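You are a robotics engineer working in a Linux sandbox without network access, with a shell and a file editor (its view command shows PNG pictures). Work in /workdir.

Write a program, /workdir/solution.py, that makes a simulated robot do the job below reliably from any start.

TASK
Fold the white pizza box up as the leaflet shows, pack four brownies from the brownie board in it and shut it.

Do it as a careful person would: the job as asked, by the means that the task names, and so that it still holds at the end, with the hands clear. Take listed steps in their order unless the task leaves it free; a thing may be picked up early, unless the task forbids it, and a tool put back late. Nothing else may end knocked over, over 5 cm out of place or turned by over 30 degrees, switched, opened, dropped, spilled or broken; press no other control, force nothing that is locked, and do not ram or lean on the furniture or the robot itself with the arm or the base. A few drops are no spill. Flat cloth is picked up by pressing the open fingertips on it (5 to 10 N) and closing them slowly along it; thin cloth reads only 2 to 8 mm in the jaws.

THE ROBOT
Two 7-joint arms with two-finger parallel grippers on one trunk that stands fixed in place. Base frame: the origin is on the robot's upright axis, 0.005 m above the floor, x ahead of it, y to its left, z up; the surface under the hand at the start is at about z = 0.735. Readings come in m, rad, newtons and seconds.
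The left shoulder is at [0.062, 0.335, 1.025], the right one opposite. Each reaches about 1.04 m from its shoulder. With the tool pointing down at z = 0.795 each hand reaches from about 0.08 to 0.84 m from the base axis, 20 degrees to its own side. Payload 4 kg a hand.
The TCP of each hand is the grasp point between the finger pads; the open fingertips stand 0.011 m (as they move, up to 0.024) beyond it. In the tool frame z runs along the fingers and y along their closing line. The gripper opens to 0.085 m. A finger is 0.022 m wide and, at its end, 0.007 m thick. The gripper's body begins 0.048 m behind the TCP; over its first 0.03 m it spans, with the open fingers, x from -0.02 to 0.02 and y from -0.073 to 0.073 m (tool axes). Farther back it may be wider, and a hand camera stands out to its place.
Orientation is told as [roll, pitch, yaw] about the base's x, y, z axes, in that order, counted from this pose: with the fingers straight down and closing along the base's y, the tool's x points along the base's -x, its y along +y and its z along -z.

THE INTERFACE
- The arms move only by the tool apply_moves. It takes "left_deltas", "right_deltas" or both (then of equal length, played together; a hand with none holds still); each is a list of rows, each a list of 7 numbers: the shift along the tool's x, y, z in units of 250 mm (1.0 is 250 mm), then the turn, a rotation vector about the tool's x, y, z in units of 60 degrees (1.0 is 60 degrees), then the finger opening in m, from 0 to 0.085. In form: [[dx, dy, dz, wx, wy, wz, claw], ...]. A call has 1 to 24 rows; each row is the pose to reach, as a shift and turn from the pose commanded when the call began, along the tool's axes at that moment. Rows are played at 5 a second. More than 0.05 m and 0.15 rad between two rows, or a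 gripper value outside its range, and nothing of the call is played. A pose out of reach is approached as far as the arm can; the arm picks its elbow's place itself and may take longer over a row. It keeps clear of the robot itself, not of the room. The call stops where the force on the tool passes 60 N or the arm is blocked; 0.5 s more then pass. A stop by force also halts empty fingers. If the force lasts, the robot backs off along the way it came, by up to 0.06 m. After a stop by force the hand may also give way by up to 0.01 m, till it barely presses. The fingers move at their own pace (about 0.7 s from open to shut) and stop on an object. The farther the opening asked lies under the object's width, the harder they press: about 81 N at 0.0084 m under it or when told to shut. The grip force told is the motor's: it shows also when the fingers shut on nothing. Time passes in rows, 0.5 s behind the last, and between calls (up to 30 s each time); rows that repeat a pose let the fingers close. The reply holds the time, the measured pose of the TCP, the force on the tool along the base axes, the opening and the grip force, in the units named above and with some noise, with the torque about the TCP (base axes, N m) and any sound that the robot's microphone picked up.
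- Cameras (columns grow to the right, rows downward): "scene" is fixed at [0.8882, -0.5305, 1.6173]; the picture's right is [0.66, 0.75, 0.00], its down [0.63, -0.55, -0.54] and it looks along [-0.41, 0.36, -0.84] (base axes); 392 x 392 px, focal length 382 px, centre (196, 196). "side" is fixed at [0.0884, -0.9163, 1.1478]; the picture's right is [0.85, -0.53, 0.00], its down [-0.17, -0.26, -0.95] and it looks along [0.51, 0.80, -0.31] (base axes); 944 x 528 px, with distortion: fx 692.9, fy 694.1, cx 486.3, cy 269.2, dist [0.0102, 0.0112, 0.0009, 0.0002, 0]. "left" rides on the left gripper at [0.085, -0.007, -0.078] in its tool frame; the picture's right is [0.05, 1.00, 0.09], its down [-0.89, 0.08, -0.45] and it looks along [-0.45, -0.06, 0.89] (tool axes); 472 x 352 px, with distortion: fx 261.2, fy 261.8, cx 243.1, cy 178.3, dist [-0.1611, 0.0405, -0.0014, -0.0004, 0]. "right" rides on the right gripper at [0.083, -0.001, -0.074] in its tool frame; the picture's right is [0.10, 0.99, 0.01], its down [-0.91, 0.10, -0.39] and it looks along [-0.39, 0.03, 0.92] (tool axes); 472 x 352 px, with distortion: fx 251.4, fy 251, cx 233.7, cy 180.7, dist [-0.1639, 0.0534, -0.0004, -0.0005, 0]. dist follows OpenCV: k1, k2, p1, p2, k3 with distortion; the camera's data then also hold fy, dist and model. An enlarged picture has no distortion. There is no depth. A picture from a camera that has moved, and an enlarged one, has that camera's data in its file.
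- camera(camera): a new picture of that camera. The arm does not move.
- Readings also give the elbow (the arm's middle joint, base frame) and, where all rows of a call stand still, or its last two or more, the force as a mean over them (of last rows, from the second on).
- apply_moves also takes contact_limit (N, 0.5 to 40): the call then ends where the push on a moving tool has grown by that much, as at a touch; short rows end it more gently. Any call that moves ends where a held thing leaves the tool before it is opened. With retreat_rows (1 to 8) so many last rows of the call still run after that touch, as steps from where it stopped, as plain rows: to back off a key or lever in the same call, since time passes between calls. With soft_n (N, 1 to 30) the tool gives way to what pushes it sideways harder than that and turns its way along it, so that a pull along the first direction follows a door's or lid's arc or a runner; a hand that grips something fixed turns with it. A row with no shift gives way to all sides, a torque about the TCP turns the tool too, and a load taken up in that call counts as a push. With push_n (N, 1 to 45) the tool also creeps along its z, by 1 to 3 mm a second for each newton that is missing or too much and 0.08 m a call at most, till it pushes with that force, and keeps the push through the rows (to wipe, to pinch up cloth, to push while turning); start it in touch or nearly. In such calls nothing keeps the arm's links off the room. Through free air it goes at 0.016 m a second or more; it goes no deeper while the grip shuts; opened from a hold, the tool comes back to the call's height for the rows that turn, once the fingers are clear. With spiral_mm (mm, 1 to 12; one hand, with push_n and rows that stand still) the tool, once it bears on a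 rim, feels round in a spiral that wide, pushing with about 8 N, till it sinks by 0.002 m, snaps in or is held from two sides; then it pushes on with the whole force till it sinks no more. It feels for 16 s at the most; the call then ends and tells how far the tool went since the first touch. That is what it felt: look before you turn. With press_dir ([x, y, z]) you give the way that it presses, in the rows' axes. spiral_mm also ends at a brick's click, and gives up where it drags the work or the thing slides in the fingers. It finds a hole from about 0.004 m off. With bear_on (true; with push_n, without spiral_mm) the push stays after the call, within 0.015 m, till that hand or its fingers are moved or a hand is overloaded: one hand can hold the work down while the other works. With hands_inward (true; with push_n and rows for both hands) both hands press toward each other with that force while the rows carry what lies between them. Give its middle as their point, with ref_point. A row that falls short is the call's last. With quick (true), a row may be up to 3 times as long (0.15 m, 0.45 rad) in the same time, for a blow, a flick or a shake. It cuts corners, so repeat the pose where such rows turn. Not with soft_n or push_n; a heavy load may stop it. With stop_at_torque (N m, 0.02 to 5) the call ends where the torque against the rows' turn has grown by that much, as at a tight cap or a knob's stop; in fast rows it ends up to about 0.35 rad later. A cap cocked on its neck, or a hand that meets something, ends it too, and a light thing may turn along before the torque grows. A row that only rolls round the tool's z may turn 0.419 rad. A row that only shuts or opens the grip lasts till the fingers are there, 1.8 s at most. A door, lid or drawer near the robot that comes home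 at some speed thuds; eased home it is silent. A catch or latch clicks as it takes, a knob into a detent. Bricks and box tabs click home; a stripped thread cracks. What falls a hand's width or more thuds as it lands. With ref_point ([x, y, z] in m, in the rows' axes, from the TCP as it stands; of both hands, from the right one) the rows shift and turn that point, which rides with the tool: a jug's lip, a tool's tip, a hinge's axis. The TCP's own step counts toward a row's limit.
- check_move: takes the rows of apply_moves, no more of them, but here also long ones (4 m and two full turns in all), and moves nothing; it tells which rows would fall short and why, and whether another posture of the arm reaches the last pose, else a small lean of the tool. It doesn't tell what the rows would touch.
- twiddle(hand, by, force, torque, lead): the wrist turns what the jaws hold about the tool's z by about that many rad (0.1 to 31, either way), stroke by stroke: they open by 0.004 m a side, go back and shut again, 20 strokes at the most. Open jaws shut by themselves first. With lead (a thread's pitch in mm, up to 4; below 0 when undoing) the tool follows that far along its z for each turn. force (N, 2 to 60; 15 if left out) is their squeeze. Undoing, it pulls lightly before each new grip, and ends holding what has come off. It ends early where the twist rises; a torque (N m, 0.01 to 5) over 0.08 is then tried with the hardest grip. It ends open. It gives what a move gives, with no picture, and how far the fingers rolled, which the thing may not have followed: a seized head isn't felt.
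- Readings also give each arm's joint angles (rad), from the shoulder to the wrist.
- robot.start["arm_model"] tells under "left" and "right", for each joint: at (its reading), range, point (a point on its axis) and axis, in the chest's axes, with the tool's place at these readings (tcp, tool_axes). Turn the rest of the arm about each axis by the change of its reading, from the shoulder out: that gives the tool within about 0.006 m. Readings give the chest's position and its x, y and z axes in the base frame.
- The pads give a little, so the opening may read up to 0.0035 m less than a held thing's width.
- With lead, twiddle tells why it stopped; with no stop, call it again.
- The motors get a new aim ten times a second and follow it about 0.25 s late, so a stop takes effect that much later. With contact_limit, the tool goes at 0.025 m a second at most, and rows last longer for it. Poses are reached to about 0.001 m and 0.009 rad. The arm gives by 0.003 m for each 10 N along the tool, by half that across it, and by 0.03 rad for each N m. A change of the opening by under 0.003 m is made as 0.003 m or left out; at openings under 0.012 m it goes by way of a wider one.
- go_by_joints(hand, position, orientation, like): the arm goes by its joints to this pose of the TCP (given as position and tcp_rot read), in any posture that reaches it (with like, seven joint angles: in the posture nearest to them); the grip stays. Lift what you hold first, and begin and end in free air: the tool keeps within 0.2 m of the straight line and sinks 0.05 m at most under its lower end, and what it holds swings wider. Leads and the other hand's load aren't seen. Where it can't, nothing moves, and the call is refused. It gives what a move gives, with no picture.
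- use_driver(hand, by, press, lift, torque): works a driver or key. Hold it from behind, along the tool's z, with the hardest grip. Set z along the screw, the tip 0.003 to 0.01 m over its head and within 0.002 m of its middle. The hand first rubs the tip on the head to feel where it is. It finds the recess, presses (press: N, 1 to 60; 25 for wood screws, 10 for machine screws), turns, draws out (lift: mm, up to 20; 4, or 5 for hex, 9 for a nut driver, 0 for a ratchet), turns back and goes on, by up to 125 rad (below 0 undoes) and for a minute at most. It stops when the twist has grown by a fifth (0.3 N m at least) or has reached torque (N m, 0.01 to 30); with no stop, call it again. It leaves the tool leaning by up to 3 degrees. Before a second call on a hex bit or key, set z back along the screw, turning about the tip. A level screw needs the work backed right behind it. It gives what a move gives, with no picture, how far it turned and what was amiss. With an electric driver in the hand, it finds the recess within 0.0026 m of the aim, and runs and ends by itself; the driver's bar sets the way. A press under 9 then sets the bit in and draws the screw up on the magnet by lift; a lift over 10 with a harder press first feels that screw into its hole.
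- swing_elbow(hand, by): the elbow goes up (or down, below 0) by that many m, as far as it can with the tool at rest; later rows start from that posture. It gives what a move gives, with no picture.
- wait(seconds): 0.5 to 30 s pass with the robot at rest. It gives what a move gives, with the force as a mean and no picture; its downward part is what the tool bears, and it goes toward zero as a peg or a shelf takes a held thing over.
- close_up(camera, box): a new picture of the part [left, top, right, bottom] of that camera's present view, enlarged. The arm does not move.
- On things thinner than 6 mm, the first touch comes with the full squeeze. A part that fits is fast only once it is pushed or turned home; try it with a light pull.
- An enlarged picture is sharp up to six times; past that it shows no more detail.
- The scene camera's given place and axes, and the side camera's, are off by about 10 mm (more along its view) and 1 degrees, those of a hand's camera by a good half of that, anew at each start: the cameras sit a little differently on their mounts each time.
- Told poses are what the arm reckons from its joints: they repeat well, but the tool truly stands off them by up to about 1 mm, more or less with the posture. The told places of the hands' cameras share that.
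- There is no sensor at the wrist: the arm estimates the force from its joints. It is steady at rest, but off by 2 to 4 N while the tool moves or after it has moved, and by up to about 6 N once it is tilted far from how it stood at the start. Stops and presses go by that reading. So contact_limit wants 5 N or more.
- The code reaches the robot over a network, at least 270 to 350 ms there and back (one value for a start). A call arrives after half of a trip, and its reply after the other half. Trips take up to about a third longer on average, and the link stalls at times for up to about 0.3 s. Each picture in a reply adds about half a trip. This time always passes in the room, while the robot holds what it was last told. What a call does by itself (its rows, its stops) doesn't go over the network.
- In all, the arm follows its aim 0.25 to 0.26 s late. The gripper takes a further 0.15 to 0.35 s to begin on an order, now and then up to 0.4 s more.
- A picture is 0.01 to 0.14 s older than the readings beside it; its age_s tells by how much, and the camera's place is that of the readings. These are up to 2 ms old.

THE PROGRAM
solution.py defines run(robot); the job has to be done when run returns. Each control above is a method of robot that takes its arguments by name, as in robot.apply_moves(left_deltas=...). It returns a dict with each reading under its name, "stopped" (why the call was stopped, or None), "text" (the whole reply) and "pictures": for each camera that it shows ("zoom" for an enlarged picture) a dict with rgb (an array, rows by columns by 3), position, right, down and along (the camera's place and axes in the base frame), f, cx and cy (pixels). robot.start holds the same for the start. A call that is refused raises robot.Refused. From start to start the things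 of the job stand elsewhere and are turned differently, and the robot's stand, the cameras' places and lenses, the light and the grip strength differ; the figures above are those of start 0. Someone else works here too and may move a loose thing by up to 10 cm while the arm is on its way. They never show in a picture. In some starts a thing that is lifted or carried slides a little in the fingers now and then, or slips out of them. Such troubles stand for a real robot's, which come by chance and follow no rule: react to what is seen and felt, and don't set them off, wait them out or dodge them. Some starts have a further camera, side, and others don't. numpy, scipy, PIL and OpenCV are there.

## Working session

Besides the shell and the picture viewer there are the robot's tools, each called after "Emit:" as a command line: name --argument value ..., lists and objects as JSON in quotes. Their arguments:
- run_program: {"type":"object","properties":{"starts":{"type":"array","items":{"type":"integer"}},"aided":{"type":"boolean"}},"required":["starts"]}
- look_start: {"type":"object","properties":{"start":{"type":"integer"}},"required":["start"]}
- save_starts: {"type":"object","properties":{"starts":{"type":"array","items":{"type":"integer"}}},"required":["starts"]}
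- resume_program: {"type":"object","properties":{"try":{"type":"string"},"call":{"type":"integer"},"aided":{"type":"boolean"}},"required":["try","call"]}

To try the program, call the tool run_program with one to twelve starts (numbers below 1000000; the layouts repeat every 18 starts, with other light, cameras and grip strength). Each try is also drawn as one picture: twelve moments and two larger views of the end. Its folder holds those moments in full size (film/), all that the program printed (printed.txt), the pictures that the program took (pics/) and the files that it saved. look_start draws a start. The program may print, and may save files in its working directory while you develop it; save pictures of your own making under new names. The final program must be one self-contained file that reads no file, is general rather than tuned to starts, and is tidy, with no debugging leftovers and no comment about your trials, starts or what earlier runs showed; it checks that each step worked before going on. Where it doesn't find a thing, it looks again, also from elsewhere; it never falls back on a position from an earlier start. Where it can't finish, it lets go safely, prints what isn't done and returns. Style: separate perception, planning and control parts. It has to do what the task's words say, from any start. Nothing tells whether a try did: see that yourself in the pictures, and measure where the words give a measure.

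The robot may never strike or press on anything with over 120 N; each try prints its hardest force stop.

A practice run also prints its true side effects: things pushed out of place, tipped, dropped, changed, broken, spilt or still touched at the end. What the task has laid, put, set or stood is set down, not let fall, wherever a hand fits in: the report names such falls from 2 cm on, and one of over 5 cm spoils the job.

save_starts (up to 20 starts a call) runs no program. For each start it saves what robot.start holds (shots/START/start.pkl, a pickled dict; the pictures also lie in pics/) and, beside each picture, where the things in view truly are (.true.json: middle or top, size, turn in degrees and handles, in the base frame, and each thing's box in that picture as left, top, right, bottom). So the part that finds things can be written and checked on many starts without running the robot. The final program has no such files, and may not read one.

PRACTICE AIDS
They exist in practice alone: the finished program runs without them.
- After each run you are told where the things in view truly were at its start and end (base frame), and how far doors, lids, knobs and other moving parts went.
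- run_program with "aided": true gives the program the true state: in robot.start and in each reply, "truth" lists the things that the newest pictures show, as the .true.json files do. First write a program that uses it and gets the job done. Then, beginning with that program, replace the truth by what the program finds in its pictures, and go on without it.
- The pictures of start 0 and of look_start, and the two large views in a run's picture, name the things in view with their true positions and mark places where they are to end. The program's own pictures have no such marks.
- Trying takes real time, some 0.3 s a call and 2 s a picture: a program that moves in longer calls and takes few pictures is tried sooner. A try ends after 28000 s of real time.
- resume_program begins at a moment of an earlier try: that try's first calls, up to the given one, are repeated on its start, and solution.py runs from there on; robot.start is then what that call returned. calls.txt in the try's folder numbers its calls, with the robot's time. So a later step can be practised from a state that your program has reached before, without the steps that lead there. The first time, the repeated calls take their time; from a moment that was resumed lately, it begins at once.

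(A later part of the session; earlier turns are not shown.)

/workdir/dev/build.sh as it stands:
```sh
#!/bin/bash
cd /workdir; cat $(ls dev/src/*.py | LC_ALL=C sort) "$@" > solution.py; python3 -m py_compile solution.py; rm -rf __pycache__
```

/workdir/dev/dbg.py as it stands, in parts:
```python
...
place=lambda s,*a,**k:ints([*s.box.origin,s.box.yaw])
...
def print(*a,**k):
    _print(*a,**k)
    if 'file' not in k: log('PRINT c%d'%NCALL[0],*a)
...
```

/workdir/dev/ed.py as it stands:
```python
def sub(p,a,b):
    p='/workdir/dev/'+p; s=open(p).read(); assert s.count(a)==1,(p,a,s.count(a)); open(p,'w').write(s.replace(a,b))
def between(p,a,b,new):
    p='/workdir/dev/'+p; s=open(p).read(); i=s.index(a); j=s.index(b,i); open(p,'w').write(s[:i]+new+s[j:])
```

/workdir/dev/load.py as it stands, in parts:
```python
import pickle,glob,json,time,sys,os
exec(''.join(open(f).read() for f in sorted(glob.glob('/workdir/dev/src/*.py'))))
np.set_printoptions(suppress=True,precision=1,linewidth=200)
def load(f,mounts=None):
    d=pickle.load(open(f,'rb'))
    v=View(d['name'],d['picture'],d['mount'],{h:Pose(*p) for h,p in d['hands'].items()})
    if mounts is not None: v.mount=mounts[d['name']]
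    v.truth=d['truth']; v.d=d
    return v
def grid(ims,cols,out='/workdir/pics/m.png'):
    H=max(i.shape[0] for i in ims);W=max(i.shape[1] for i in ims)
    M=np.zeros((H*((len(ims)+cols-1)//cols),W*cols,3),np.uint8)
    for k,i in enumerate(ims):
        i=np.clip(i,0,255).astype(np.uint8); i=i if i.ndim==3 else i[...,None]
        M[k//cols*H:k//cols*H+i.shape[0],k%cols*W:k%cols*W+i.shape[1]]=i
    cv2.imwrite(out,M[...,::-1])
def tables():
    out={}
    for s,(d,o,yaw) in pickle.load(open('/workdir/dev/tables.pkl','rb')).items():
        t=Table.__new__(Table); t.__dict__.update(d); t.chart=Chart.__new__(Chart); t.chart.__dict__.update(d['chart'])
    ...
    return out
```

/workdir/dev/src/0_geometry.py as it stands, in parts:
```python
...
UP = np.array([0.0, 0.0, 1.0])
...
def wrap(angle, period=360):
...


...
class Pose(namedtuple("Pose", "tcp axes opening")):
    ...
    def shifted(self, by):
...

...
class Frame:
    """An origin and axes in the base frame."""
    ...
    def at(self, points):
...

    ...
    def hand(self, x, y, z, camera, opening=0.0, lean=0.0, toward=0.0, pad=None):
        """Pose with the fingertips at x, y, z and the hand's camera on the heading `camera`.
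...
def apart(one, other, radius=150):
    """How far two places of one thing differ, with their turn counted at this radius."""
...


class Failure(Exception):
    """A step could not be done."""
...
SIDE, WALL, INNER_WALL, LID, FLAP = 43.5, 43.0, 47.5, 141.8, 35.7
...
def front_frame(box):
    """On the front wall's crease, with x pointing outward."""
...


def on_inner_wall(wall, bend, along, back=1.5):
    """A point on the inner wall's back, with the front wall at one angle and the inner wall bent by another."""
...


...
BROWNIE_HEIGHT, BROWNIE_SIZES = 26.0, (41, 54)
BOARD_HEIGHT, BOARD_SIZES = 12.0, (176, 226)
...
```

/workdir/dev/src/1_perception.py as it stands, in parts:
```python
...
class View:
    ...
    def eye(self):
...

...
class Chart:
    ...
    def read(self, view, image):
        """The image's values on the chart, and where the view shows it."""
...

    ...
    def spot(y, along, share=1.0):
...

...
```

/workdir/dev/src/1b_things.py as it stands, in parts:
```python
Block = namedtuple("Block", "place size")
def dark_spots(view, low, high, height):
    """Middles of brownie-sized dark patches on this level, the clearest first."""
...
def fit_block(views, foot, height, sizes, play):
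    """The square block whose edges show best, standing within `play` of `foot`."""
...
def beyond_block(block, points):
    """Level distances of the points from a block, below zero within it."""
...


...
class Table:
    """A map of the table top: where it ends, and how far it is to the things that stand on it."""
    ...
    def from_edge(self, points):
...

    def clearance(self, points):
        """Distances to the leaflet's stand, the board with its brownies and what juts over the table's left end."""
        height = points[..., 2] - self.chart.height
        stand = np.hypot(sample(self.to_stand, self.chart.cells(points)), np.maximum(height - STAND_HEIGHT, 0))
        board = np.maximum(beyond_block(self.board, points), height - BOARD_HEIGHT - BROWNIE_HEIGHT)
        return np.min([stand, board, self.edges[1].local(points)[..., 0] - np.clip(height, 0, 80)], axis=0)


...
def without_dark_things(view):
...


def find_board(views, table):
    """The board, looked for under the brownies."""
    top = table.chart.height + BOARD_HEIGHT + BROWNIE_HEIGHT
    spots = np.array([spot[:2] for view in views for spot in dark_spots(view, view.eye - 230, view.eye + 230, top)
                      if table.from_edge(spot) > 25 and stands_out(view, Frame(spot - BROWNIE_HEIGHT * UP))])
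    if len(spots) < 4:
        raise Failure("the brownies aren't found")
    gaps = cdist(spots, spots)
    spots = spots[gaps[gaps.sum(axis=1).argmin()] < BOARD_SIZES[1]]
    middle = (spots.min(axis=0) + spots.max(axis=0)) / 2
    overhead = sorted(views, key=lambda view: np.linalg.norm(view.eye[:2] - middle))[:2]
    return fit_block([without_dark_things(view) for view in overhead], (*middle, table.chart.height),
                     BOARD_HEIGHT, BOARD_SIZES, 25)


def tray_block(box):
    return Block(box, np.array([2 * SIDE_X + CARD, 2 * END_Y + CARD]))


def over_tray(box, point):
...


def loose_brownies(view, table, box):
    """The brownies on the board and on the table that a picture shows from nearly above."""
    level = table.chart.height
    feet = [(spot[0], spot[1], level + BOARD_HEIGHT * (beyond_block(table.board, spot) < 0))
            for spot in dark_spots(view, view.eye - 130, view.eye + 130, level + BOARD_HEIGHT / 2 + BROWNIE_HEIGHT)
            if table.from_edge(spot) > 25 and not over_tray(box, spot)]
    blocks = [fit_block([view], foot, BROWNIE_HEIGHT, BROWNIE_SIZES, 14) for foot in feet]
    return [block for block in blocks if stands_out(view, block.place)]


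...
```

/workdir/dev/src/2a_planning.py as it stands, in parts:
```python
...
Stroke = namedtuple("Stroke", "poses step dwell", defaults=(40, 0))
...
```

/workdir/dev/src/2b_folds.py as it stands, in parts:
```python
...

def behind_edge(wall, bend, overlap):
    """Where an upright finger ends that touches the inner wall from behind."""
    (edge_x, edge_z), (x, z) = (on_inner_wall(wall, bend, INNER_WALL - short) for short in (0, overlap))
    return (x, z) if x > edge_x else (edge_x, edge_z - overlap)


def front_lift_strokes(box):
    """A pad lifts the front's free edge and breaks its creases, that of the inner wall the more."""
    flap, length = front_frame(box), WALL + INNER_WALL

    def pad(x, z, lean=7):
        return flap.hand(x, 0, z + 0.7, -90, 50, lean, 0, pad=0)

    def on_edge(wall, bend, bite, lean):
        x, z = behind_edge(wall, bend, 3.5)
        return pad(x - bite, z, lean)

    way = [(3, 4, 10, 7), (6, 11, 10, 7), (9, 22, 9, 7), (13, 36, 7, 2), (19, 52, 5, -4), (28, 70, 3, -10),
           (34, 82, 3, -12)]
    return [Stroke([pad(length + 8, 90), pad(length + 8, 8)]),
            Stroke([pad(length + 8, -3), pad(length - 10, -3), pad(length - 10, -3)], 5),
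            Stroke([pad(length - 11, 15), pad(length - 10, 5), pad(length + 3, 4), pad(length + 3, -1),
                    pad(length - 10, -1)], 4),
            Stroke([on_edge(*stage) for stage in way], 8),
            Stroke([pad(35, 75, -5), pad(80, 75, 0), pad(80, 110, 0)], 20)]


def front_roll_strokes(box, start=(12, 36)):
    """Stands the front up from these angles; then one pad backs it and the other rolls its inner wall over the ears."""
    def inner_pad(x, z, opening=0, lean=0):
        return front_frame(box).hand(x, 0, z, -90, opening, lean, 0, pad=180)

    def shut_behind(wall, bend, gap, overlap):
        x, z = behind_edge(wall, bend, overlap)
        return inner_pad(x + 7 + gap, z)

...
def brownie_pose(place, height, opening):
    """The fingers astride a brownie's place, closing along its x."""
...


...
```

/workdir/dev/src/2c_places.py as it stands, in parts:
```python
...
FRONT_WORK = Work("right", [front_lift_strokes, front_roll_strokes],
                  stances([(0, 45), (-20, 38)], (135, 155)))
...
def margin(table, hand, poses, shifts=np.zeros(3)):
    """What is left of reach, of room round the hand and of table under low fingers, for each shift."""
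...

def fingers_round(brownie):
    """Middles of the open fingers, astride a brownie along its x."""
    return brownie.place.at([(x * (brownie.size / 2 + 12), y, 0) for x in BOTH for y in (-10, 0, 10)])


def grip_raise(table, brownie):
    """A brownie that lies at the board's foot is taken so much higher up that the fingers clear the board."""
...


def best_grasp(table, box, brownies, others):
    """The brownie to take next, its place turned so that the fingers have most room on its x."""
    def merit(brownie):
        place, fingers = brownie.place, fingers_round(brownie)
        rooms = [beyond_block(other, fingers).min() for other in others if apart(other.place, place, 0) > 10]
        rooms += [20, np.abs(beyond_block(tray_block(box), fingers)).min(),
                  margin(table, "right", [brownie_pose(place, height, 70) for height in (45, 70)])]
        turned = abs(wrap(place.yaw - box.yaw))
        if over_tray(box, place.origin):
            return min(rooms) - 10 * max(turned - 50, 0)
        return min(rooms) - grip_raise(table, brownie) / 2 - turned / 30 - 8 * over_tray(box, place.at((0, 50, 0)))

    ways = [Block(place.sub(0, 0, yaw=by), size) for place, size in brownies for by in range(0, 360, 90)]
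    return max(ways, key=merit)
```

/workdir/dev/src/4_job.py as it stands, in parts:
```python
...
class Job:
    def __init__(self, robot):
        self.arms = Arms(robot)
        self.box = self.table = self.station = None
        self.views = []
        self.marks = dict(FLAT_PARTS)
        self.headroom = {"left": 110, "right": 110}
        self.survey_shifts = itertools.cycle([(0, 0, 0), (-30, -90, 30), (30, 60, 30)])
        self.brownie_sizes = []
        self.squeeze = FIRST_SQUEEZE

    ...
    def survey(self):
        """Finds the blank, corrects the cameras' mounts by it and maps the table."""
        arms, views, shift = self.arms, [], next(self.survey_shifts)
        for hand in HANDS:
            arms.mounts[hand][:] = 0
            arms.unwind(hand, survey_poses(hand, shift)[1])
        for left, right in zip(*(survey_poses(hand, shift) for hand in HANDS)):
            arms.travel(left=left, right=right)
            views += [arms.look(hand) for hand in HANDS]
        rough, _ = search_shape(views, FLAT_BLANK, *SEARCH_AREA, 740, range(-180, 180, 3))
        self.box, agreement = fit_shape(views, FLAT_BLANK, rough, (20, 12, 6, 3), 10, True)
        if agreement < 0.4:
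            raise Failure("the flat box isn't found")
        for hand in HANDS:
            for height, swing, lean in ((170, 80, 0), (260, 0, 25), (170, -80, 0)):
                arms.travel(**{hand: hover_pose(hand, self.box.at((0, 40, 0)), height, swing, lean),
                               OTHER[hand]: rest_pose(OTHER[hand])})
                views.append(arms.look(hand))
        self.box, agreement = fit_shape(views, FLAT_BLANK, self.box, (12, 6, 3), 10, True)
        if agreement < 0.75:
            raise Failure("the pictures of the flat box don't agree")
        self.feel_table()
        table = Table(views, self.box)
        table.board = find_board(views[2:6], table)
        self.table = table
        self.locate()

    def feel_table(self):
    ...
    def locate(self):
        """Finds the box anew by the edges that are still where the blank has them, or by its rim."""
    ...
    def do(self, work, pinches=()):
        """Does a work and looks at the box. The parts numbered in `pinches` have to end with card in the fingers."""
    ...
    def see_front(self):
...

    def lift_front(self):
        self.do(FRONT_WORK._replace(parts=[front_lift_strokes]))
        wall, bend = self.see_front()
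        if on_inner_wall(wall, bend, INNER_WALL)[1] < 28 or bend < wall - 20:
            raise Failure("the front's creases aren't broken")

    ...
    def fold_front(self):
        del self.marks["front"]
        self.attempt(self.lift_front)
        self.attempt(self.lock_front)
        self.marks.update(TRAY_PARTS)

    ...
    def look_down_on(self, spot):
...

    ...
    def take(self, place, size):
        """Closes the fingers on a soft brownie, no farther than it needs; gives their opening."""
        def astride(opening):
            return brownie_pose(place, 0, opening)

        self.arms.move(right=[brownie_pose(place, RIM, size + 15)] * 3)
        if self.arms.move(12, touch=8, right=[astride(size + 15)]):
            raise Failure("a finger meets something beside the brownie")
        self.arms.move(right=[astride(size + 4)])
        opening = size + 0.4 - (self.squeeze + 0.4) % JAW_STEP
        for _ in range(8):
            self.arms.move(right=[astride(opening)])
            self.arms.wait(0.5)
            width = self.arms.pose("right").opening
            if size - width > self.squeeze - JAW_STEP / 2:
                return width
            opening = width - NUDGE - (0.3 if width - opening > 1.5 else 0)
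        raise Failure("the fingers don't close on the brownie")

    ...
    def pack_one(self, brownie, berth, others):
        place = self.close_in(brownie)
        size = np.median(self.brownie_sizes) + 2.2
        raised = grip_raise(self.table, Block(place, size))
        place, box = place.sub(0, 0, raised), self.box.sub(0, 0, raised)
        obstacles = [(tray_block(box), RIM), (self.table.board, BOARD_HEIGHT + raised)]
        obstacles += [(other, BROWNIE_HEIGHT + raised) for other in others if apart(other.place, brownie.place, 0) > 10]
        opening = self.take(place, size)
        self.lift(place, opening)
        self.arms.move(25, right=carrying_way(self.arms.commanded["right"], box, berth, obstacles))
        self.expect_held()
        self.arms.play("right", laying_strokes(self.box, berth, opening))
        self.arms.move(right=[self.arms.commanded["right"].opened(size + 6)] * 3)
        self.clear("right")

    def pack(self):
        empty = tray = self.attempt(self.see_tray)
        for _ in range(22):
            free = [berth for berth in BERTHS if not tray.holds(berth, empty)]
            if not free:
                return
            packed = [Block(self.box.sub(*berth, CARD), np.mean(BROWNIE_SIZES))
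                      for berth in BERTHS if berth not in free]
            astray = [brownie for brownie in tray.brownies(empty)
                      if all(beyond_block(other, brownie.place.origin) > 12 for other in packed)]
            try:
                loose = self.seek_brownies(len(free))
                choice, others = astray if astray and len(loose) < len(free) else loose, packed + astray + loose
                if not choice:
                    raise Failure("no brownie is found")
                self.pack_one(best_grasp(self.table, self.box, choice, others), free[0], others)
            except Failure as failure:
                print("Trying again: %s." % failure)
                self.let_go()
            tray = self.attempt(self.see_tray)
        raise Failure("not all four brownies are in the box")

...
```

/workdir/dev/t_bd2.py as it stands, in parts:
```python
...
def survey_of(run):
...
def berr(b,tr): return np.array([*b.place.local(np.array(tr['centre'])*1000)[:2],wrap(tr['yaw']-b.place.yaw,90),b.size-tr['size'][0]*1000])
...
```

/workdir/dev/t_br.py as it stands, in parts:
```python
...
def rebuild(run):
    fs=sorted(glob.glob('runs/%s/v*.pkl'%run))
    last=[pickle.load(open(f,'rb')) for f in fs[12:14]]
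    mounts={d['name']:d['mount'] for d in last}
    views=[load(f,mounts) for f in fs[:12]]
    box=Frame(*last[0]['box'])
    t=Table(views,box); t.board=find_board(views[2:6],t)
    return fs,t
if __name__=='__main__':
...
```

```bash
cd /workdir; python3 - <<'E'
exec(open('dev/ed.py').read())
between('src/1b_things.py','def find_board(views, table):','def tray_block(box):','''def fit_board(views, table, brownies):
    """The board, looked for under the four brownies that lie closest together."""
    four = min(itertools.combinations([brownie.place.origin[:2] for brownie in brownies], 4),
               key=lambda spots: cdist(spots, spots).max())
    middle = (np.min(four, axis=0) + np.max(four, axis=0)) / 2
    overhead = sorted(views, key=lambda view: np.linalg.norm(view.eye[:2] - middle))[:3]
    return fit_block([without_dark_things(view) for view in overhead], (*middle, table.chart.height),
                     BOARD_HEIGHT, BOARD_SIZES, 25)


''')
between('src/1b_things.py','def loose_brownies(view, table, box):','    blocks = [fit_block([view], foot','''def loose_brownies(view, table, box, reach=130):
    """The brownies on the board and on the table that a picture shows from nearly above."""
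    top = table.chart.height + BOARD_HEIGHT / 2 + BROWNIE_HEIGHT
    feet = [table.foot(spot) for spot in dark_spots(view, view.eye - reach, view.eye + reach, top)
            if table.from_edge(spot) > 25 and not over_tray(box, spot)]
''')
sub('src/1b_things.py','''    def clearance(self, points):''','''    def foot(self, spot):
        """Where a brownie seen at this spot stands; till the board is found, all count as being on it."""
        on_board = self.board is None or beyond_block(self.board, spot) < 0
        return spot[0], spot[1], self.chart.height + BOARD_HEIGHT * on_board

    def clearance(self, points):''')
sub('src/4_job.py','''        table.board = find_board(views[2:6], table)
        self.table = table
        self.locate()
''','''        table.board = self.find_board(views[2:6], table)
        self.table = table
        self.locate()

    def find_board(self, views, table):
        """Looks straight down on the brownies that these pictures show, and fits the board under them."""
        brownies = [brownie for view in views for brownie in loose_brownies(view, table, self.box, 230)]
        if brownies:
            views = views + [self.look_down_on(np.median([brownie.place.origin for brownie in brownies], axis=0))]
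            brownies = loose_brownies(views[-1], table, self.box, 180)
        if len(brownies) < 4:
            raise Failure("the brownies aren't found")
        return fit_board(views, table, brownies)
''')
sub('t_br.py',"""    t=Table(views,box); t.board=find_board(views[2:6],t)
""","""    t=Table(views,box); x=[x for v in views for x in v.truth if x['name']=='brownie board'][0]
    t.board=Block(Frame((*np.array(x['centre'][:2])*1000,t.chart.height),x['yaw']),x['size'][0]*1000-2)
""")
E
sed -n '/^def fit_board/,/^def slip_between/p' dev/src/1b_things.py
cat > /tmp/a.py <<'E'
import sys
exec(open('/workdir/dev/t_bd2.py').read())
O=pickle.load(open('dev/overheads.pkl','rb'))
for s,(run,k) in sorted(O.items())[int(sys.argv[1])::2]:
    fs,views,t,tr=survey_of(run)
    over=load(fs[k]); box=Frame(*load(fs[12]).d['box'])
    b=[b for v in views[2:6] for b in loose_brownies(v,t,box,230)]
    off=np.linalg.norm(np.median([x.place.origin[:2] for x in b],axis=0)-np.array(tr['centre'][:2])*1000)
    bb=loose_brownies(over,t,Frame(*over.d['box']),180)
    e=berr(fit_board(views[2:6]+[over],t,bb),tr) if len(bb)>3 else [99]
    print(s,len(b),round(off),len(bb),np.round(e).astype(int).tolist() if np.abs(e).max()>4 else '',end='|',flush=True)
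E
python3 /tmp/a.py 0 > /tmp/o0 & python3 /tmp/a.py 1; wait; cat /tmp/o0
```

```text
def fit_board(views, table, brownies):
    """The board, looked for under the four brownies that lie closest together."""
    four = min(itertools.combinations([brownie.place.origin[:2] for brownie in brownies], 4),
               key=lambda spots: cdist(spots, spots).max())
    middle = (np.min(four, axis=0) + np.max(four, axis=0)) / 2
    overhead = sorted(views, key=lambda view: np.linalg.norm(view.eye[:2] - middle))[:3]
    return fit_block([without_dark_things(view) for view in overhead], (*middle, table.chart.height),
                     BOARD_HEIGHT, BOARD_SIZES, 25)


def tray_block(box):
    return Block(box, np.array([2 * SIDE_X + CARD, 2 * END_Y + CARD]))


def over_tray(box, point):
    return beyond_block(tray_block(box), point) < 0


def loose_brownies(view, table, box, reach=130):
    """The brownies on the board and on the table that a picture shows from nearly above."""
    top = table.chart.height + BOARD_HEIGHT / 2 + BROWNIE_HEIGHT
    feet = [table.foot(spot) for spot in dark_spots(view, view.eye - reach, view.eye + reach, top)
            if table.from_edge(spot) > 25 and not over_tray(box, spot)]
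    blocks = [fit_block([view], foot, BROWNIE_HEIGHT, BROWNIE_SIZES, 14) for foot in feet]
    return [block for block in blocks if stands_out(view, block.place)]


def slip_between(before, after, place):
1 7 1 4 |3 8 14 4 |5 9 48 4 |7 8 10 4 |9 7 29 4 |11 6 45 4 |13 8 12 4 |15 8 3 4 |17 8 12 4 |39 8 13 4 |41 8 21 4 |45 8 14 4 |50 8 11 4 |54 6 26 4 |56 8 13 4 [-3, -6, -1, 8]|66 8 20 4 |72 6 30 4 |74 8 14 4 |76 8 20 4 |78 8 2 4 |80 8 19 4 |83 6 46 4 |85 8 12 4 |87 8 2 4 |89 8 11 4 |91 7 0 4 |93 7 20 4 |95 8 18 4 |97 8 9 4 |100 6 13 4 [5, 4, 1, 9]|102 8 20 4 |105 8 3 4 |117 7 29 4 |0 7 23 4 |2 9 33 4 |4 6 19 4 [5, 4, -1, 6]|6 8 3 4 |8 8 18 4 |10 6 12 4 |12 8 22 4 |14 8 11 4 [0, 1, -1, 13]|16 8 23 4 |38 10 13 4 [-5, 6, 0, 10]|40 6 18 4 |44 8 18 4 |49 8 13 4 |52 8 20 4 |55 8 8 4 |61 7 12 4 |69 8 2 4 |73 8 8 4 |75 8 14 4 |77 8 19 4 |79 7 18 4 |82 6 12 4 |84 8 22 4 |86 8 11 4 |88 8 23 4 |90 4 14 4 |92 8 15 4 |94 6 19 4 [6, 4, -1, 6]|96 8 1 4 |99 8 13 4 |101 6 46 4 |103 8 14 4 |113 9 49 4 |
```

```bash
cd /workdir; python3 - <<'E'
exec(open('dev/ed.py').read())
between('src/2c_places.py','def best_grasp(table, box, brownies, others):','    ways = [Block(place.sub','''def best_grasp(table, box, brownies, others, blocked):
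    """The brownie to take next, its place turned so that the fingers have most room on its x.

    Grasps like those that were blocked count less, and so do brownies that have to be carried over others.
    """
    def merit(brownie):
        place, fingers = brownie.place, fingers_round(brownie)
        rooms = [beyond_block(other, fingers).min() for other in all_but(others, brownie)]
        rooms += [20, np.abs(beyond_block(tray_block(box), fingers)).min(),
                  margin(table, "right", [brownie_pose(place, height, 70) for height in (45, 70)])]
        room = min(rooms) - 15 * sum(apart(place, other, 0) < 25 and abs(wrap(place.yaw - other.yaw, 180)) < 45
                                     for other in blocked)
        turned = abs(wrap(place.yaw - box.yaw))
        if over_tray(box, place.origin):
            return room - 10 * max(turned - 50, 0)
        way = np.linspace(place.origin, box.origin, 20)
        crosses = any(beyond_block(other, way).min() < 40 for other in all_but(brownies, brownie))
        camera_over_tray = over_tray(box, place.at((0, 50, 0)))
        return room - grip_raise(table, brownie) / 2 - turned / 30 - 8 * camera_over_tray - 8 * crosses

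''')
sub('src/2c_places.py','''def fingers_round(brownie):''','''def all_but(brownies, brownie):
    return [other for other in brownies if apart(other.place, brownie.place, 0) > 10]


def fingers_round(brownie):''')
sub('src/4_job.py',"for other in others if apart(other.place, brownie.place, 0) > 10]","for other in all_but(others, brownie)]")
sub('src/4_job.py',"        self.brownie_sizes = []\n","        self.brownie_sizes, self.blocked_grasps = [], []\n")
sub('src/4_job.py','''            raise Failure("a finger meets''','''            self.blocked_grasps.append(place)
            raise Failure("a finger meets''')
sub('src/4_job.py',"self.pack_one(best_grasp(self.table, self.box, choice, others), free[0], others)","self.pack_one(best_grasp(self.table, self.box, choice, others, self.blocked_grasps), free[0], others)")
E
awk '{printf "%s:%s:%s ", $1,$2,substr($4,1,1)}' runs/168_start117/calls.txt | cut -c1-3500; ls runs/168_start117/pics | tr '\n' ' ' | sed 's/[0-9]*_[a-z]*.json //g'; sed -n '/^def front_angles/,/^Lid/p' dev/src/1_perception.py
```

```text
1:8.2:g 2:17.0:g 3:19.1:a 4:19.3:c 5:19.8:c 6:21.8:a 7:22.1:c 8:22.6:c 9:26.0:a 10:26.3:c 11:26.8:c 12:32.5:a 13:32.8:c 14:36.2:a 15:36.5:c 16:39.9:a 17:40.2:c 18:44.0:a 19:44.2:c 20:48.5:a 21:48.8:c 22:52.3:a 23:52.6:c 24:56.8:a 25:58.2:a 26:59.6:a 27:60.8:a 28:63.7:a 29:67.0:a 30:67.4:c 31:67.9:c 32:73.9:a 33:74.2:c 34:74.7:c 35:76.3:a 36:78.1:a 37:79.5:a 38:80.5:a 39:82.0:a 40:84.8:a 41:88.5:a 42:90.9:a 43:94.6:a 44:96.8:a 45:103.6:w 46:106.3:a 47:108.7:a 48:111.2:a 49:116.4:a 50:116.7:c 51:117.1:c 52:124.3:a 53:125.8:a 54:128.3:a 55:133.9:a 56:135.1:a 57:137.3:a 58:139.4:a 59:142.7:a 60:143.0:c 61:143.5:c 62:150.1:a 63:150.4:c 64:150.8:c 65:152.4:a 66:154.1:a 67:155.3:a 68:156.7:a 69:159.5:a 70:163.2:a 71:165.7:a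 72:169.3:a 73:171.5:a 74:178.3:w 75:181.7:a 76:183.3:a 77:185.7:a 78:191.3:a 79:191.6:c 80:192.1:c 81:198.7:a 82:198.9:c 83:199.4:c 84:201.0:a 85:202.8:a 86:204.2:a 87:205.2:a 88:206.9:a 89:209.7:a 90:212.5:a 91:215.3:a 92:217.5:a 93:221.1:a 94:224.3:a 95:227.5:a 96:229.3:a 97:231.6:a 98:232.8:a 99:234.2:a 100:236.6:a 101:242.9:a 102:243.3:c 103:243.7:c 104:249.8:a 105:250.1:c 106:250.6:c 107:252.1:a 108:253.7:a 109:254.9:a 110:256.5:a 111:259.3:a 112:262.1:a 113:265.5:a 114:267.9:a 115:270.8:a 116:274.0:a 117:277.2:a 118:279.0:a 119:281.2:a 120:282.4:a 121:283.9:a 122:286.1:a 123:291.6:a 124:292.0:c 125:292.4:c 126:297.7:a 127:298.1:c 128:298.6:c 129:300.2:a 130:301.9:a 131:303.1:a 132:304.8:a 133:307.2:a 134:311.6:a 135:315.8:a 136:318.1:a 137:320.3:a 138:325.4:a 139:325.6:c 140:326.1:c 141:329.5:a 142:329.8:c 143:332.2:a 144:333.6:a 145:336.1:a 146:336.4:c 147:336.9:c 148:342.1:a 149:342.5:c 150:342.9:c 151:344.6:a 152:346.2:a 153:347.7:a 154:349.3:a 155:351.7:a 156:356.1:a 157:360.3:a 158:363.3:a 159:365.5:a 160:371.3:a 161:371.6:c 162:372.1:c 163:374.7:a 164:375.0:c 165:376.7:a 166:378.1:a 167:380.6:a 168:381.0:c 169:381.4:c 170:386.6:a 171:386.9:c 172:387.4:c 173:389.1:a 174:390.7:a 175:391.9:a 176:393.5:a 177:396.0:a 178:400.4:a 179:404.6:a 180:407.6:a 181:409.9:a 182:415.6:a 183:416.0:c 184:416.4:c 185:419.1:a 186:419.4:c 187:421.1:a 188:422.6:a 189:425.1:a 190:425.4:c 191:425.8:c 192:431.2:a 193:431.5:c 194:431.9:c 195:433.5:a 196:435.1:a 197:436.5:a 198:438.0:a 199:440.4:a 200:444.9:a 201:449.1:a 202:451.4:a 203:453.6:a 204:458.7:a 205:459.0:c 206:459.5:c 207:462.1:a 208:462.4:c 209:464.1:a 210:465.4:a 211:467.9:a 212:468.2:c 213:468.6:c 214:473.8:a 215:474.1:c 216:474.6:c 217:476.3:a 218:477.9:a 219:479.3:a 220:481.0:a 221:483.4:a 222:487.8:a 223:492.1:a 224:495.1:a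 225:497.3:a 226:502.4:a 227:502.7:c 228:503.2:c 229:506.5:a 230:506.8:c 231:509.3:a 232:510.8:a 
000_left.png 000_right.png 000_scene.png 000_side.png 006_left.png 007_right.png 009_left.png 011_right.png 013_left.png 014_right.png 017_left.png 019_left.png 022_left.png 024_right.png 027_right.png 029_right.png 038_left.png 039_right.png 042_left.png 043_right.png 065_left.png 066_right.png 079_left.png 080_right.png 082_left.png 084_right.png 103_left.png 104_right.png 106_left.png 107_right.png 130_left.png 131_right.png 133_left.png 134_right.png 155_left.png 156_right.png 158_left.png 159_right.png 172_left.png 173_right.png 175_right.png 180_left.png 181_right.png 183_left.png 184_right.png 196_left.png 197_right.png 199_right.png 204_left.png 205_right.png 207_left.png 208_right.png 220_left.png 221_right.png 224_right.png 228_left.png 229_right.png 231_left.png 232_right.png 244_left.png 245_right.png 247_right.png 251_left.png 252_right.png 255_left.png 256_right.png 268_left.png 269_right.png 271_right.png def front_angles(views, box):
    """The angles of the front wall and of its inner wall at which their cut edges show best."""
    wall, bend = np.mgrid[0:57:1.5, 0:112:1.5].reshape(2, -1)

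    def spot(y, along, share=1.0):
        x, z = on_inner_wall(wall, bend, along, -1.5)
        return front_frame(box).at(np.column_stack([share * x, np.full(len(x), y), share * z]))

    lines = [(spot(-28, INNER_WALL), spot(28, INNER_WALL), spot(0, 35))]
    for side in BOTH:
        lines += [(spot(33 * side, INNER_WALL + 3), spot(61 * side, INNER_WALL + 3), spot(47 * side, 35)),
                  (spot(81 * side, 44), spot(84 * side, 12), spot(70 * side, 28)),
                  (spot(85 * side, 0), spot(85 * side, 0, 0.3), spot(70 * side, 0, 0.6))]
    best = sum(cut_clarity(view, *line) for view in views for line in lines).argmax()
    return wall[best], bend[best]


def ear_contrast(views, box, side, end):
    """How clearly an ear's cut edge shows anywhere about square to its standing side wall."""
    walls = [box.sub(side * SIDE_X, end * EAR_Y, 1.5, axes=turn("y", side * lean)) for lean in range(-1, 15, 3)]
    return max(edge_contrast(view, wall.sub(0, 0, yaw=side * end * angle), [(0, end * 14, 41), (0, end * 33, 41)])
               for view, wall, angle in itertools.product(views, walls, range(63, 112, 3)))


def fold_clarity(views, crease, outline, angles):
    """How clearly a flap's cut edges show at each of these angles. The flat flap lies along the crease's x."""
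    angles = np.asarray(angles, float)[:, None]
    along, normal = (cosd(a) * crease.axes[:, 0] + sind(a) * crease.axes[:, 2] for a in (angles, angles + 90))
    clarity = 0
    for view in views:
        face = crease.origin + normal * CARD / 2 * np.sign(normal @ (view.eye - crease.origin))[:, None]
        corners = [face + x * along + y * crease.axes[:, 1] for x, y in outline]
        clarity += sum(cut_clarity(view, a, b, np.mean(corners, axis=0)) for a, b in zip(corners, corners[1:]))
    return clarity


Lid = namedtuple("Lid", "wall slope flap wings")
```

```bash
cd /workdir; python3 dev/resume.py 169_117:38:150 '
A.look("right"); ang(A.reply); j.box=Frame((*TRUE["box"].origin[:2],j.box.origin[2]),TRUE["box"].yaw)
j.marks.pop("front",None); j.locate(); ang(A.reply); _print(err())
j.begin(FRONT_WORK._replace(parts=[front_lift_strokes])); ang(A.reply); _print(err(),A.force("left"))
S=front_lift_strokes(j.box)
each(j,S[:2])
for s in S[2:4]: each(j,[Stroke([p],s.step) for p in s.poses])
each(j,S[4:]); _print(err())
'
```

```text
[('169_117:38:150', 341.5)]
```

Emit:
resume_program --try "168_start117" --call 128 --aided true

```text
start 117: the program ran to its end; ended at 340 s after 25 calls; force stops 0; side effects: treat box is still touched; picture: runs/172_start117/film.png
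truly, at the start (base frame, m): white pizza box middle [0.597, 0.124, 0.751], turned -3.0 degrees; brownie middle [0.549, -0.224, 0.775], turned 73.0 degrees; white pizza box inside top [0.597, 0.126, 0.753], turned -3.0 degrees; brownie middle [0.648, -0.216, 0.775], turned -81.0 degrees; brownie middle [0.511, -0.166, 0.775], turned -146.0 degrees; brownie middle [0.588, -0.127, 0.775], turned 32.0 degrees; white pizza box left side middle [0.489, 0.131, 0.751], turned to 0.0 degrees (shut 90.0, open 0.0); white pizza box left front ear middle [0.484, 0.03, 0.751], turned to -0.0 degrees (shut 90.0, open 0.0); white pizza box front wall middle [0.592, 0.026, 0.751], turned to -0.0 degrees (shut 90.0, open 0.0); white pizza box wall top middle [0.59, 0.001, 0.751], turned to -0.0 degrees (shut 90.0, open 0.0); white pizza box inner wall middle [0.589, -0.023, 0.751], turned to 0.0 degrees (shut 90.0, open 0.0); white pizza box left back ear middle [0.495, 0.228, 0.751], turned to 0.0 degrees (shut 90.0, open 0.0); white pizza box back wall middle [0.603, 0.222, 0.751], turned to -0.0 degrees (shut 90.0, open 0.0); white pizza box right side middle [0.705, 0.118, 0.751], turned to 0.0 degrees (shut 90.0, open 0.0); white pizza box right front ear middle [0.699, 0.018, 0.751], turned to -0.0 degrees (shut 90.0, open 0.0); brownie board middle [0.575, -0.18, 0.756], turned 104.0 degrees
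truly, at the end (base frame, m): white pizza box middle [0.52, 0.185, 0.751], turned -94.0 degrees; brownie middle [0.549, -0.224, 0.775], turned 73.0 degrees; white pizza box inside top [0.522, 0.185, 0.753], turned -94.0 degrees; brownie middle [0.648, -0.216, 0.775], turned -81.0 degrees; brownie middle [0.511, -0.166, 0.775], turned -146.0 degrees; brownie middle [0.588, -0.127, 0.775], turned 32.0 degrees; white pizza box back wall middle [0.618, 0.177, 0.751], turned to 0.1 degrees (shut 90.0, open 0.0); white pizza box left back ear middle [0.597, 0.246, 0.777], turned to 92.1 degrees (shut 90.0, open 0.0); white pizza box right back ear middle [0.587, 0.113, 0.777], turned to 92.4 degrees (shut 90.0, open 0.0); white pizza box left side middle [0.527, 0.275, 0.772], turned to 79.0 degrees (shut 90.0, open 0.0); white pizza box inner wall middle [0.382, 0.195, 0.779], turned to -0.1 degrees (shut 90.0, open 0.0); white pizza box right side middle [0.513, 0.094, 0.772], turned to 79.0 degrees (shut 90.0, open 0.0); white pizza box wall top middle [0.399, 0.194, 0.761], turned to 34.9 degrees (shut 90.0, open 0.0); white pizza box front wall middle [0.422, 0.192, 0.755], turned to 10.1 degrees (shut 90.0, open 0.0); white pizza box left front ear middle [0.444, 0.256, 0.777], turned to 73.3 degrees (shut 90.0, open 0.0); white pizza box right front ear middle [0.436, 0.126, 0.777], turned to 76.0 degrees (shut 90.0, open 0.0)
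truly, parts that move: white pizza box left side turns from 90 (shut) to 0 (open) degrees: 0 at the start, 0 to 134.6 on the way, 79 at the end; white pizza box left front ear turns from 90 (shut) to 0 (open) degrees: -0 at the start, -0.9 to 138.8 on the way, 73.3 at the end; white pizza box front wall turns from 90 (shut) to 0 (open) degrees: -0 at the start, -0 to 32.1 on the way, 10.1 at the end; white pizza box wall top turns from 90 (shut) to 0 (open) degrees: -0 at the start, -0 to 73.2 on the way, 34.9 at the end; white pizza box inner wall turns from 90 (shut) to 0 (open) degrees: 0 at the start, -0.1 to 14.2 on the way, -0.1 at the end; white pizza box left back ear turns from 90 (shut) to 0 (open) degrees: 0 at the start, -0.9 to 172 on the way, 92.1 at the end; white pizza box back wall turns from 90 (shut) to 0 (open) degrees: -0 at the start, -0.1 to 0.1 on the way, 0.1 at the end; white pizza box right side turns from 90 (shut) to 0 (open) degrees: 0 at the start, 0 to 134.6 on the way, 79 at the end
e(0.5 -1.2 0.3 -0.3)
e(0.5 -1.2 0.3 -0.3) [ 1.6 -1.3 34.2]
c11 in(49 16) out(99 10) F(-3,0) g0 FW0 WT0 IW0 E73/76 S79/79
c12 in(40 7) out(91 1) F(10,4) g6 FW0 WT0 IW0 E73/76 S79/79
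c13 in(38 22) out(88 16) F(5,0) g3 FW5 WT5 IW4 E73/76 S79/79
c14 in(39 11) out(90 6) F(6,2) g5 FW0 WT3 IW3 E73/76 S79/79
c15 in(44 12) out(94 6) F(-2,0) g0 FW0 WT1 IW1 E73/76 S79/79
c16 in(44 8) out(94 1) F(-2,1) g0 FW0 WT1 IW1 E73/76 S79/79
c17 in(39 6) out(90 1) F(8,3) g5 FW0 WT1 IW1 E73/76 S79/79
c18 in(39 10) out(90 4) F(7,0) g4 FW2 WT1 IW1 E73/76 S79/79
c19 in(38 20) out(88 15) F(8,0) g4 FW6 WT5 IW4 E73/76 S79/79
c20 in(33 35) out(84 29) F(8,1) g4 FW10 WT10 IW9 E73/76 S79/79
c21 in(23 46) out(74 45) F(8,3) g4 FW16 WT18 IW14 E73/76 S79/79
c22 in(6 54) out(56 58) F(2,2) g1 FW18 WT42 IW14 E73/76 S79/79
c23 in(-17 58) out(33 67) F(2,0) g1 FW26 WT62 IW12 E73/76 S79/79
c24 in(-33 57) out(16 67) F(1,0) g1 FW32 WT73 IW12 E73/76 S79/79
c25 in(31 112) out(81 112) F(-2,0) g0 FW10 WT35 IW0 E73/76 S79/79
e(0.4 0.8 0.3 0.7)
```

```bash
cd /workdir; python3 - <<'E'
exec(open('dev/ed.py').read())
between('src/2b_folds.py','def front_lift_strokes(box):','def front_roll_strokes','''def front_lift_strokes(box, start=(0, 0)):
    """A pad lifts the front by its free edge and pushes along it, so that the inner wall's crease gives the more."""
    flap, length = front_frame(box), WALL + INNER_WALL

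    def pad(x, z, lean=7):
        return flap.hand(x, 0, z + 0.7, -90, 50, lean, 0, pad=0)

    def on_edge(wall, bend, bite, lean, overlap=3.5):
        x, z = behind_edge(wall, bend, overlap)
        return pad(x - bite, z, lean)

    if front_is_up(*start):
        ready = on_edge(*start, -20, -25, 8)
        strokes = [Stroke([ready.shifted(50 * UP)] * 4 + [ready], 20)]
        way = [(*start, 2, -25, 8), (start[0] - 10, 32, 4, -25, 8), (20, 52, 4, -18, 6)]
    else:
        strokes = [Stroke([pad(length + 8, 90), pad(length + 8, 8)]),
                   Stroke([pad(length + 8, -3), pad(length - 10, -3), pad(length - 10, -3)], 5),
                   Stroke([pad(length - 11, 15), pad(length - 10, 5), pad(length + 3, 4), pad(length + 3, -1),
                           pad(length - 10, -1)], 4)]
        way = [(3, 4, 10, 6), (6, 11, 10, 3), (9, 22, 9, -2), (13, 36, 7, -8), (19, 52, 5, -10)]
    return strokes + [Stroke([on_edge(*stage) for stage in way + [(28, 70, 3, -11), (34, 82, 3, -12)]], 8),
                      Stroke([pad(35, 75, -5), pad(80, 75, 0), pad(80, 110, 0)], 20)]


''')
sub('src/2b_folds.py','''def behind_edge(wall, bend, overlap):''','''def front_is_up(wall, bend):
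    """Whether a finger fits behind the front's free edge."""
    return on_inner_wall(wall, bend, INNER_WALL)[1] > 28


def behind_edge(wall, bend, overlap):''')
sub('src/4_job.py','''        self.do(FRONT_WORK._replace(parts=[front_lift_strokes]))
        wall, bend = self.see_front()
        if on_inner_wall(wall, bend, INNER_WALL)[1] < 28 or bend < wall - 20:''','''        start = (0, 0) if self.marks.pop("front", None) else self.see_front()
        self.do(FRONT_WORK._replace(parts=[partial(front_lift_strokes, start=start)]))
        wall, bend = self.see_front()
        if not front_is_up(wall, bend) or bend < wall - 20:''')
sub('src/4_job.py','''        del self.marks["front"]
''','')
E
python3 dev/resume.py 169_117:38:128 '
A.look("right"); ang(A.reply); j.box=Frame((*TRUE["box"].origin[:2],j.box.origin[2]),TRUE["box"].yaw)
j.marks.pop("front",None); j.locate(); ang(A.reply); _print(err())
st=j.see_front() if A.reply["time"]>330 else (0,0); _print(st)
j.begin(FRONT_WORK._replace(parts=[partial(front_lift_strokes,start=st)])); ang(A.reply); _print(err(),A.force("left"))
S=front_lift_strokes(j.box,st)
each(j,S[:-2])
each(j,[Stroke([p],8) for p in S[-2].poses])
each(j,S[-1:]); _print(err())
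if st[0]:
    j.clear("right"); j.locate(); _print(j.see_front()); j.attempt(j.lock_front); _print(tab(j))
'
```

```text
[('169_117:38:128', 291.0)]
```

Emit:
resume_program --try "168_start117" --call 128 --aided true

```text
start 117: the program ran to its end; ended at 336 s after 21 calls; force stops 0; side effects: treat box is still touched; picture: runs/173_start117/film.png
truly, at the start (base frame, m): white pizza box middle [0.597, 0.124, 0.751], turned -3.0 degrees; brownie middle [0.549, -0.224, 0.775], turned 73.0 degrees; white pizza box inside top [0.597, 0.126, 0.753], turned -3.0 degrees; brownie middle [0.648, -0.216, 0.775], turned -81.0 degrees; brownie middle [0.511, -0.166, 0.775], turned -146.0 degrees; brownie middle [0.588, -0.127, 0.775], turned 32.0 degrees; white pizza box left side middle [0.489, 0.131, 0.751], turned to 0.0 degrees (shut 90.0, open 0.0); white pizza box left front ear middle [0.484, 0.03, 0.751], turned to -0.0 degrees (shut 90.0, open 0.0); white pizza box front wall middle [0.592, 0.026, 0.751], turned to -0.0 degrees (shut 90.0, open 0.0); white pizza box wall top middle [0.59, 0.001, 0.751], turned to -0.0 degrees (shut 90.0, open 0.0); white pizza box inner wall middle [0.589, -0.023, 0.751], turned to 0.0 degrees (shut 90.0, open 0.0); white pizza box left back ear middle [0.495, 0.228, 0.751], turned to 0.0 degrees (shut 90.0, open 0.0); white pizza box back wall middle [0.603, 0.222, 0.751], turned to -0.0 degrees (shut 90.0, open 0.0); white pizza box right side middle [0.705, 0.118, 0.751], turned to 0.0 degrees (shut 90.0, open 0.0); white pizza box right front ear middle [0.699, 0.018, 0.751], turned to -0.0 degrees (shut 90.0, open 0.0); brownie board middle [0.575, -0.18, 0.756], turned 104.0 degrees
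truly, at the end (base frame, m): white pizza box middle [0.52, 0.185, 0.751], turned -95.0 degrees; brownie middle [0.549, -0.224, 0.775], turned 73.0 degrees; white pizza box inside top [0.522, 0.185, 0.753], turned -95.0 degrees; brownie middle [0.648, -0.216, 0.775], turned -81.0 degrees; brownie middle [0.511, -0.166, 0.775], turned -146.0 degrees; brownie middle [0.588, -0.127, 0.775], turned 32.0 degrees; white pizza box back wall middle [0.618, 0.177, 0.751], turned to 0.1 degrees (shut 90.0, open 0.0); white pizza box left back ear middle [0.598, 0.245, 0.777], turned to 92.1 degrees (shut 90.0, open 0.0); white pizza box right back ear middle [0.587, 0.113, 0.777], turned to 92.4 degrees (shut 90.0, open 0.0); white pizza box left side middle [0.527, 0.275, 0.772], turned to 79.0 degrees (shut 90.0, open 0.0); white pizza box right side middle [0.513, 0.094, 0.772], turned to 79.0 degrees (shut 90.0, open 0.0); white pizza box wall top middle [0.397, 0.194, 0.751], turned to -0.3 degrees (shut 90.0, open 0.0); white pizza box inner wall middle [0.373, 0.196, 0.751], turned to -0.1 degrees (shut 90.0, open 0.0); white pizza box left front ear middle [0.445, 0.256, 0.777], turned to 73.3 degrees (shut 90.0, open 0.0); white pizza box right front ear middle [0.436, 0.126, 0.777], turned to 76.0 degrees (shut 90.0, open 0.0); white pizza box front wall middle [0.422, 0.192, 0.751], turned to 0.3 degrees (shut 90.0, open 0.0)
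truly, parts that move: white pizza box left side turns from 90 (shut) to 0 (open) degrees: 0 at the start, 0 to 79 on the way, 79 at the end; white pizza box left front ear turns from 90 (shut) to 0 (open) degrees: -0 at the start, -0 to 73.3 on the way, 73.3 at the end; white pizza box front wall turns from 90 (shut) to 0 (open) degrees: -0 at the start, -0 to 10 on the way, 0.3 at the end; white pizza box wall top turns from 90 (shut) to 0 (open) degrees: -0 at the start, -0.3 to 10.2 on the way, -0.3 at the end; white pizza box inner wall turns from 90 (shut) to 0 (open) degrees: 0 at the start, -0.1 to 9.2 on the way, -0.1 at the end; white pizza box left back ear turns from 90 (shut) to 0 (open) degrees: 0 at the start, 0 to 92.1 on the way, 92.1 at the end; white pizza box back wall turns from 90 (shut) to 0 (open) degrees: -0 at the start, -0 to 0.1 on the way, 0.1 at the end; white pizza box right side turns from 90 (shut) to 0 (open) degrees: 0 at the start, 0 to 79 on the way, 79 at the end
e(0.7 -1.2 0.3 -0.2)
(0, 0)
e(1.7 -1.1 0.3 -0.2) [ 1.8 -0.8 36.4]
c11 in(49 15) out(99 9) F(-2,0) g0 FW0 WT0 IW0 E73/76 S79/79
c12 in(40 6) out(91 1) F(10,4) g5 FW0 WT0 IW0 E73/76 S79/79
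c13 in(39 6) out(90 1) F(7,2) g4 FW0 WT1 IW1 E73/76 S79/79
c14 in(38 9) out(89 5) F(9,1) g4 FW2 WT1 IW1 E73/76 S79/79
c15 in(37 17) out(87 15) F(6,1) g5 FW6 WT5 IW4 E73/76 S79/79
c16 in(32 27) out(83 30) F(8,-1) g3 FW10 WT10 IW9 E73/76 S79/79
c17 in(18 36) out(68 43) F(-2,-1) g0 FW0 WT0 IW0 E73/76 S79/79
c18 in(4 49) out(54 58) F(-3,-1) g0 FW0 WT0 IW0 E73/76 S79/79
c19 in(-19 57) out(31 67) F(-1,-1) g0 FW0 WT0 IW0 E73/76 S79/79
c20 in(-34 56) out(15 67) F(-1,0) g0 FW0 WT0 IW0 E73/76 S79/79
c21 in(30 111) out(80 111) F(0,-2) g0 FW0 WT0 IW0 E73/76 S79/79
e(0.6 0.8 0.3 -0.2)
```

Emit:
resume_program --try "168_start117" --call 147 --aided true

```text
start 117: the program ran to its end; ended at 448 s after 62 calls; force stops 0; side effects: none; picture: runs/174_start117/film.png
truly, at the start (base frame, m): white pizza box middle [0.597, 0.124, 0.751], turned -3.0 degrees; brownie middle [0.549, -0.224, 0.775], turned 73.0 degrees; white pizza box inside top [0.597, 0.126, 0.753], turned -3.0 degrees; brownie middle [0.648, -0.216, 0.775], turned -81.0 degrees; brownie middle [0.511, -0.166, 0.775], turned -146.0 degrees; brownie middle [0.588, -0.127, 0.775], turned 32.0 degrees; white pizza box left side middle [0.489, 0.131, 0.751], turned to 0.0 degrees (shut 90.0, open 0.0); white pizza box left front ear middle [0.484, 0.03, 0.751], turned to -0.0 degrees (shut 90.0, open 0.0); white pizza box front wall middle [0.592, 0.026, 0.751], turned to -0.0 degrees (shut 90.0, open 0.0); white pizza box wall top middle [0.59, 0.001, 0.751], turned to -0.0 degrees (shut 90.0, open 0.0); white pizza box inner wall middle [0.589, -0.023, 0.751], turned to 0.0 degrees (shut 90.0, open 0.0); white pizza box left back ear middle [0.495, 0.228, 0.751], turned to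 0.0 degrees (shut 90.0, open 0.0); white pizza box back wall middle [0.603, 0.222, 0.751], turned to -0.0 degrees (shut 90.0, open 0.0); white pizza box right side middle [0.705, 0.118, 0.751], turned to 0.0 degrees (shut 90.0, open 0.0); white pizza box right front ear middle [0.699, 0.018, 0.751], turned to -0.0 degrees (shut 90.0, open 0.0); brownie board middle [0.575, -0.18, 0.756], turned 104.0 degrees
truly, at the end (base frame, m): white pizza box middle [0.516, 0.187, 0.751], turned -95.0 degrees; brownie middle [0.549, -0.224, 0.775], turned 73.0 degrees; white pizza box inside top [0.518, 0.187, 0.753], turned -95.0 degrees; brownie middle [0.648, -0.216, 0.775], turned -81.0 degrees; brownie middle [0.511, -0.166, 0.775], turned -146.0 degrees; brownie middle [0.588, -0.127, 0.775], turned 32.0 degrees; white pizza box right back ear middle [0.582, 0.119, 0.773], turned to 92.4 degrees (shut 90.0, open 0.0); white pizza box left back ear middle [0.593, 0.243, 0.773], turned to 92.0 degrees (shut 90.0, open 0.0); white pizza box left side middle [0.523, 0.274, 0.773], turned to 89.4 degrees (shut 90.0, open 0.0); white pizza box right side middle [0.508, 0.101, 0.773], turned to 89.4 degrees (shut 90.0, open 0.0); white pizza box right lid wing middle [0.701, 0.072, 0.751], turned to 0.0 degrees (shut 90.0, open 0.0); white pizza box left front ear middle [0.448, 0.253, 0.773], turned to 89.5 degrees (shut 90.0, open 0.0); white pizza box back wall middle [0.614, 0.179, 0.751], turned to 0.3 degrees (shut 90.0, open 0.0); white pizza box wall top middle [0.443, 0.194, 0.794], turned to 90.8 degrees (shut 90.0, open 0.0); white pizza box left lid wing middle [0.718, 0.268, 0.751], turned to 0.0 degrees (shut 90.0, open 0.0); white pizza box right front ear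 middle [0.438, 0.134, 0.773], turned to 89.5 degrees (shut 90.0, open 0.0)
truly, parts that move: white pizza box left side turns from 90 (shut) to 0 (open) degrees: 0 at the start, 0 to 90.3 on the way, 89.4 at the end; white pizza box left front ear turns from 90 (shut) to 0 (open) degrees: -0 at the start, -0 to 107.6 on the way, 89.5 at the end; white pizza box front wall turns from 90 (shut) to 0 (open) degrees: -0 at the start, -0 to 92.5 on the way, 89.3 at the end; white pizza box wall top turns from 90 (shut) to 0 (open) degrees: -0 at the start, -0 to 98.3 on the way, 90.8 at the end; white pizza box inner wall turns from 90 (shut) to 0 (open) degrees: 0 at the start, 0 to 105.2 on the way, 88.2 at the end; white pizza box left back ear turns from 90 (shut) to 0 (open) degrees: 0 at the start, 0 to 92.1 on the way, 92 at the end; white pizza box back wall turns from 90 (shut) to 0 (open) degrees: -0 at the start, -0 to 0.3 on the way, 0.3 at the end; white pizza box right side turns from 90 (shut) to 0 (open) degrees: 0 at the start, 0 to 90.3 on the way, 89.4 at the end
e(0.2 -1.6 0.3 0.3)
(np.float64(36.0), np.float64(0.0))
e(0.2 -1.6 0.3 0.3) [ 0.4  0.3 34.2]
c13 in(51 25) out(96 46) F(-5,0) g0 FW22 WT6 IW1 E73/76 S75/76
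c14 in(28 25) out(74 46) F(-2,-2) g0 FW25 WT6 IW1 E73/76 S75/76
c15 in(18 32) out(63 54) F(-1,-2) g0 FW25 WT6 IW1 E73/76 S75/76
c16 in(7 40) out(54 56) F(-3,-1) g0 FW25 WT6 IW1 E73/76 S75/76
c17 in(-17 57) out(32 67) F(-2,-1) g0 FW25 WT6 IW1 E73/76 S75/76
c18 in(-33 57) out(17 67) F(-1,-2) g0 FW25 WT6 IW1 E73/76 S75/76
c19 in(31 111) out(82 111) F(-1,0) g0 FW25 WT6 IW1 E73/76 S75/76
e(0.2 -1.6 0.3 0.3)
(np.float64(34.5), np.float64(0.0))
-99.0/90.8/-99.0 tab(-13.27 -83.83) w85.0 F(-2,0)
```

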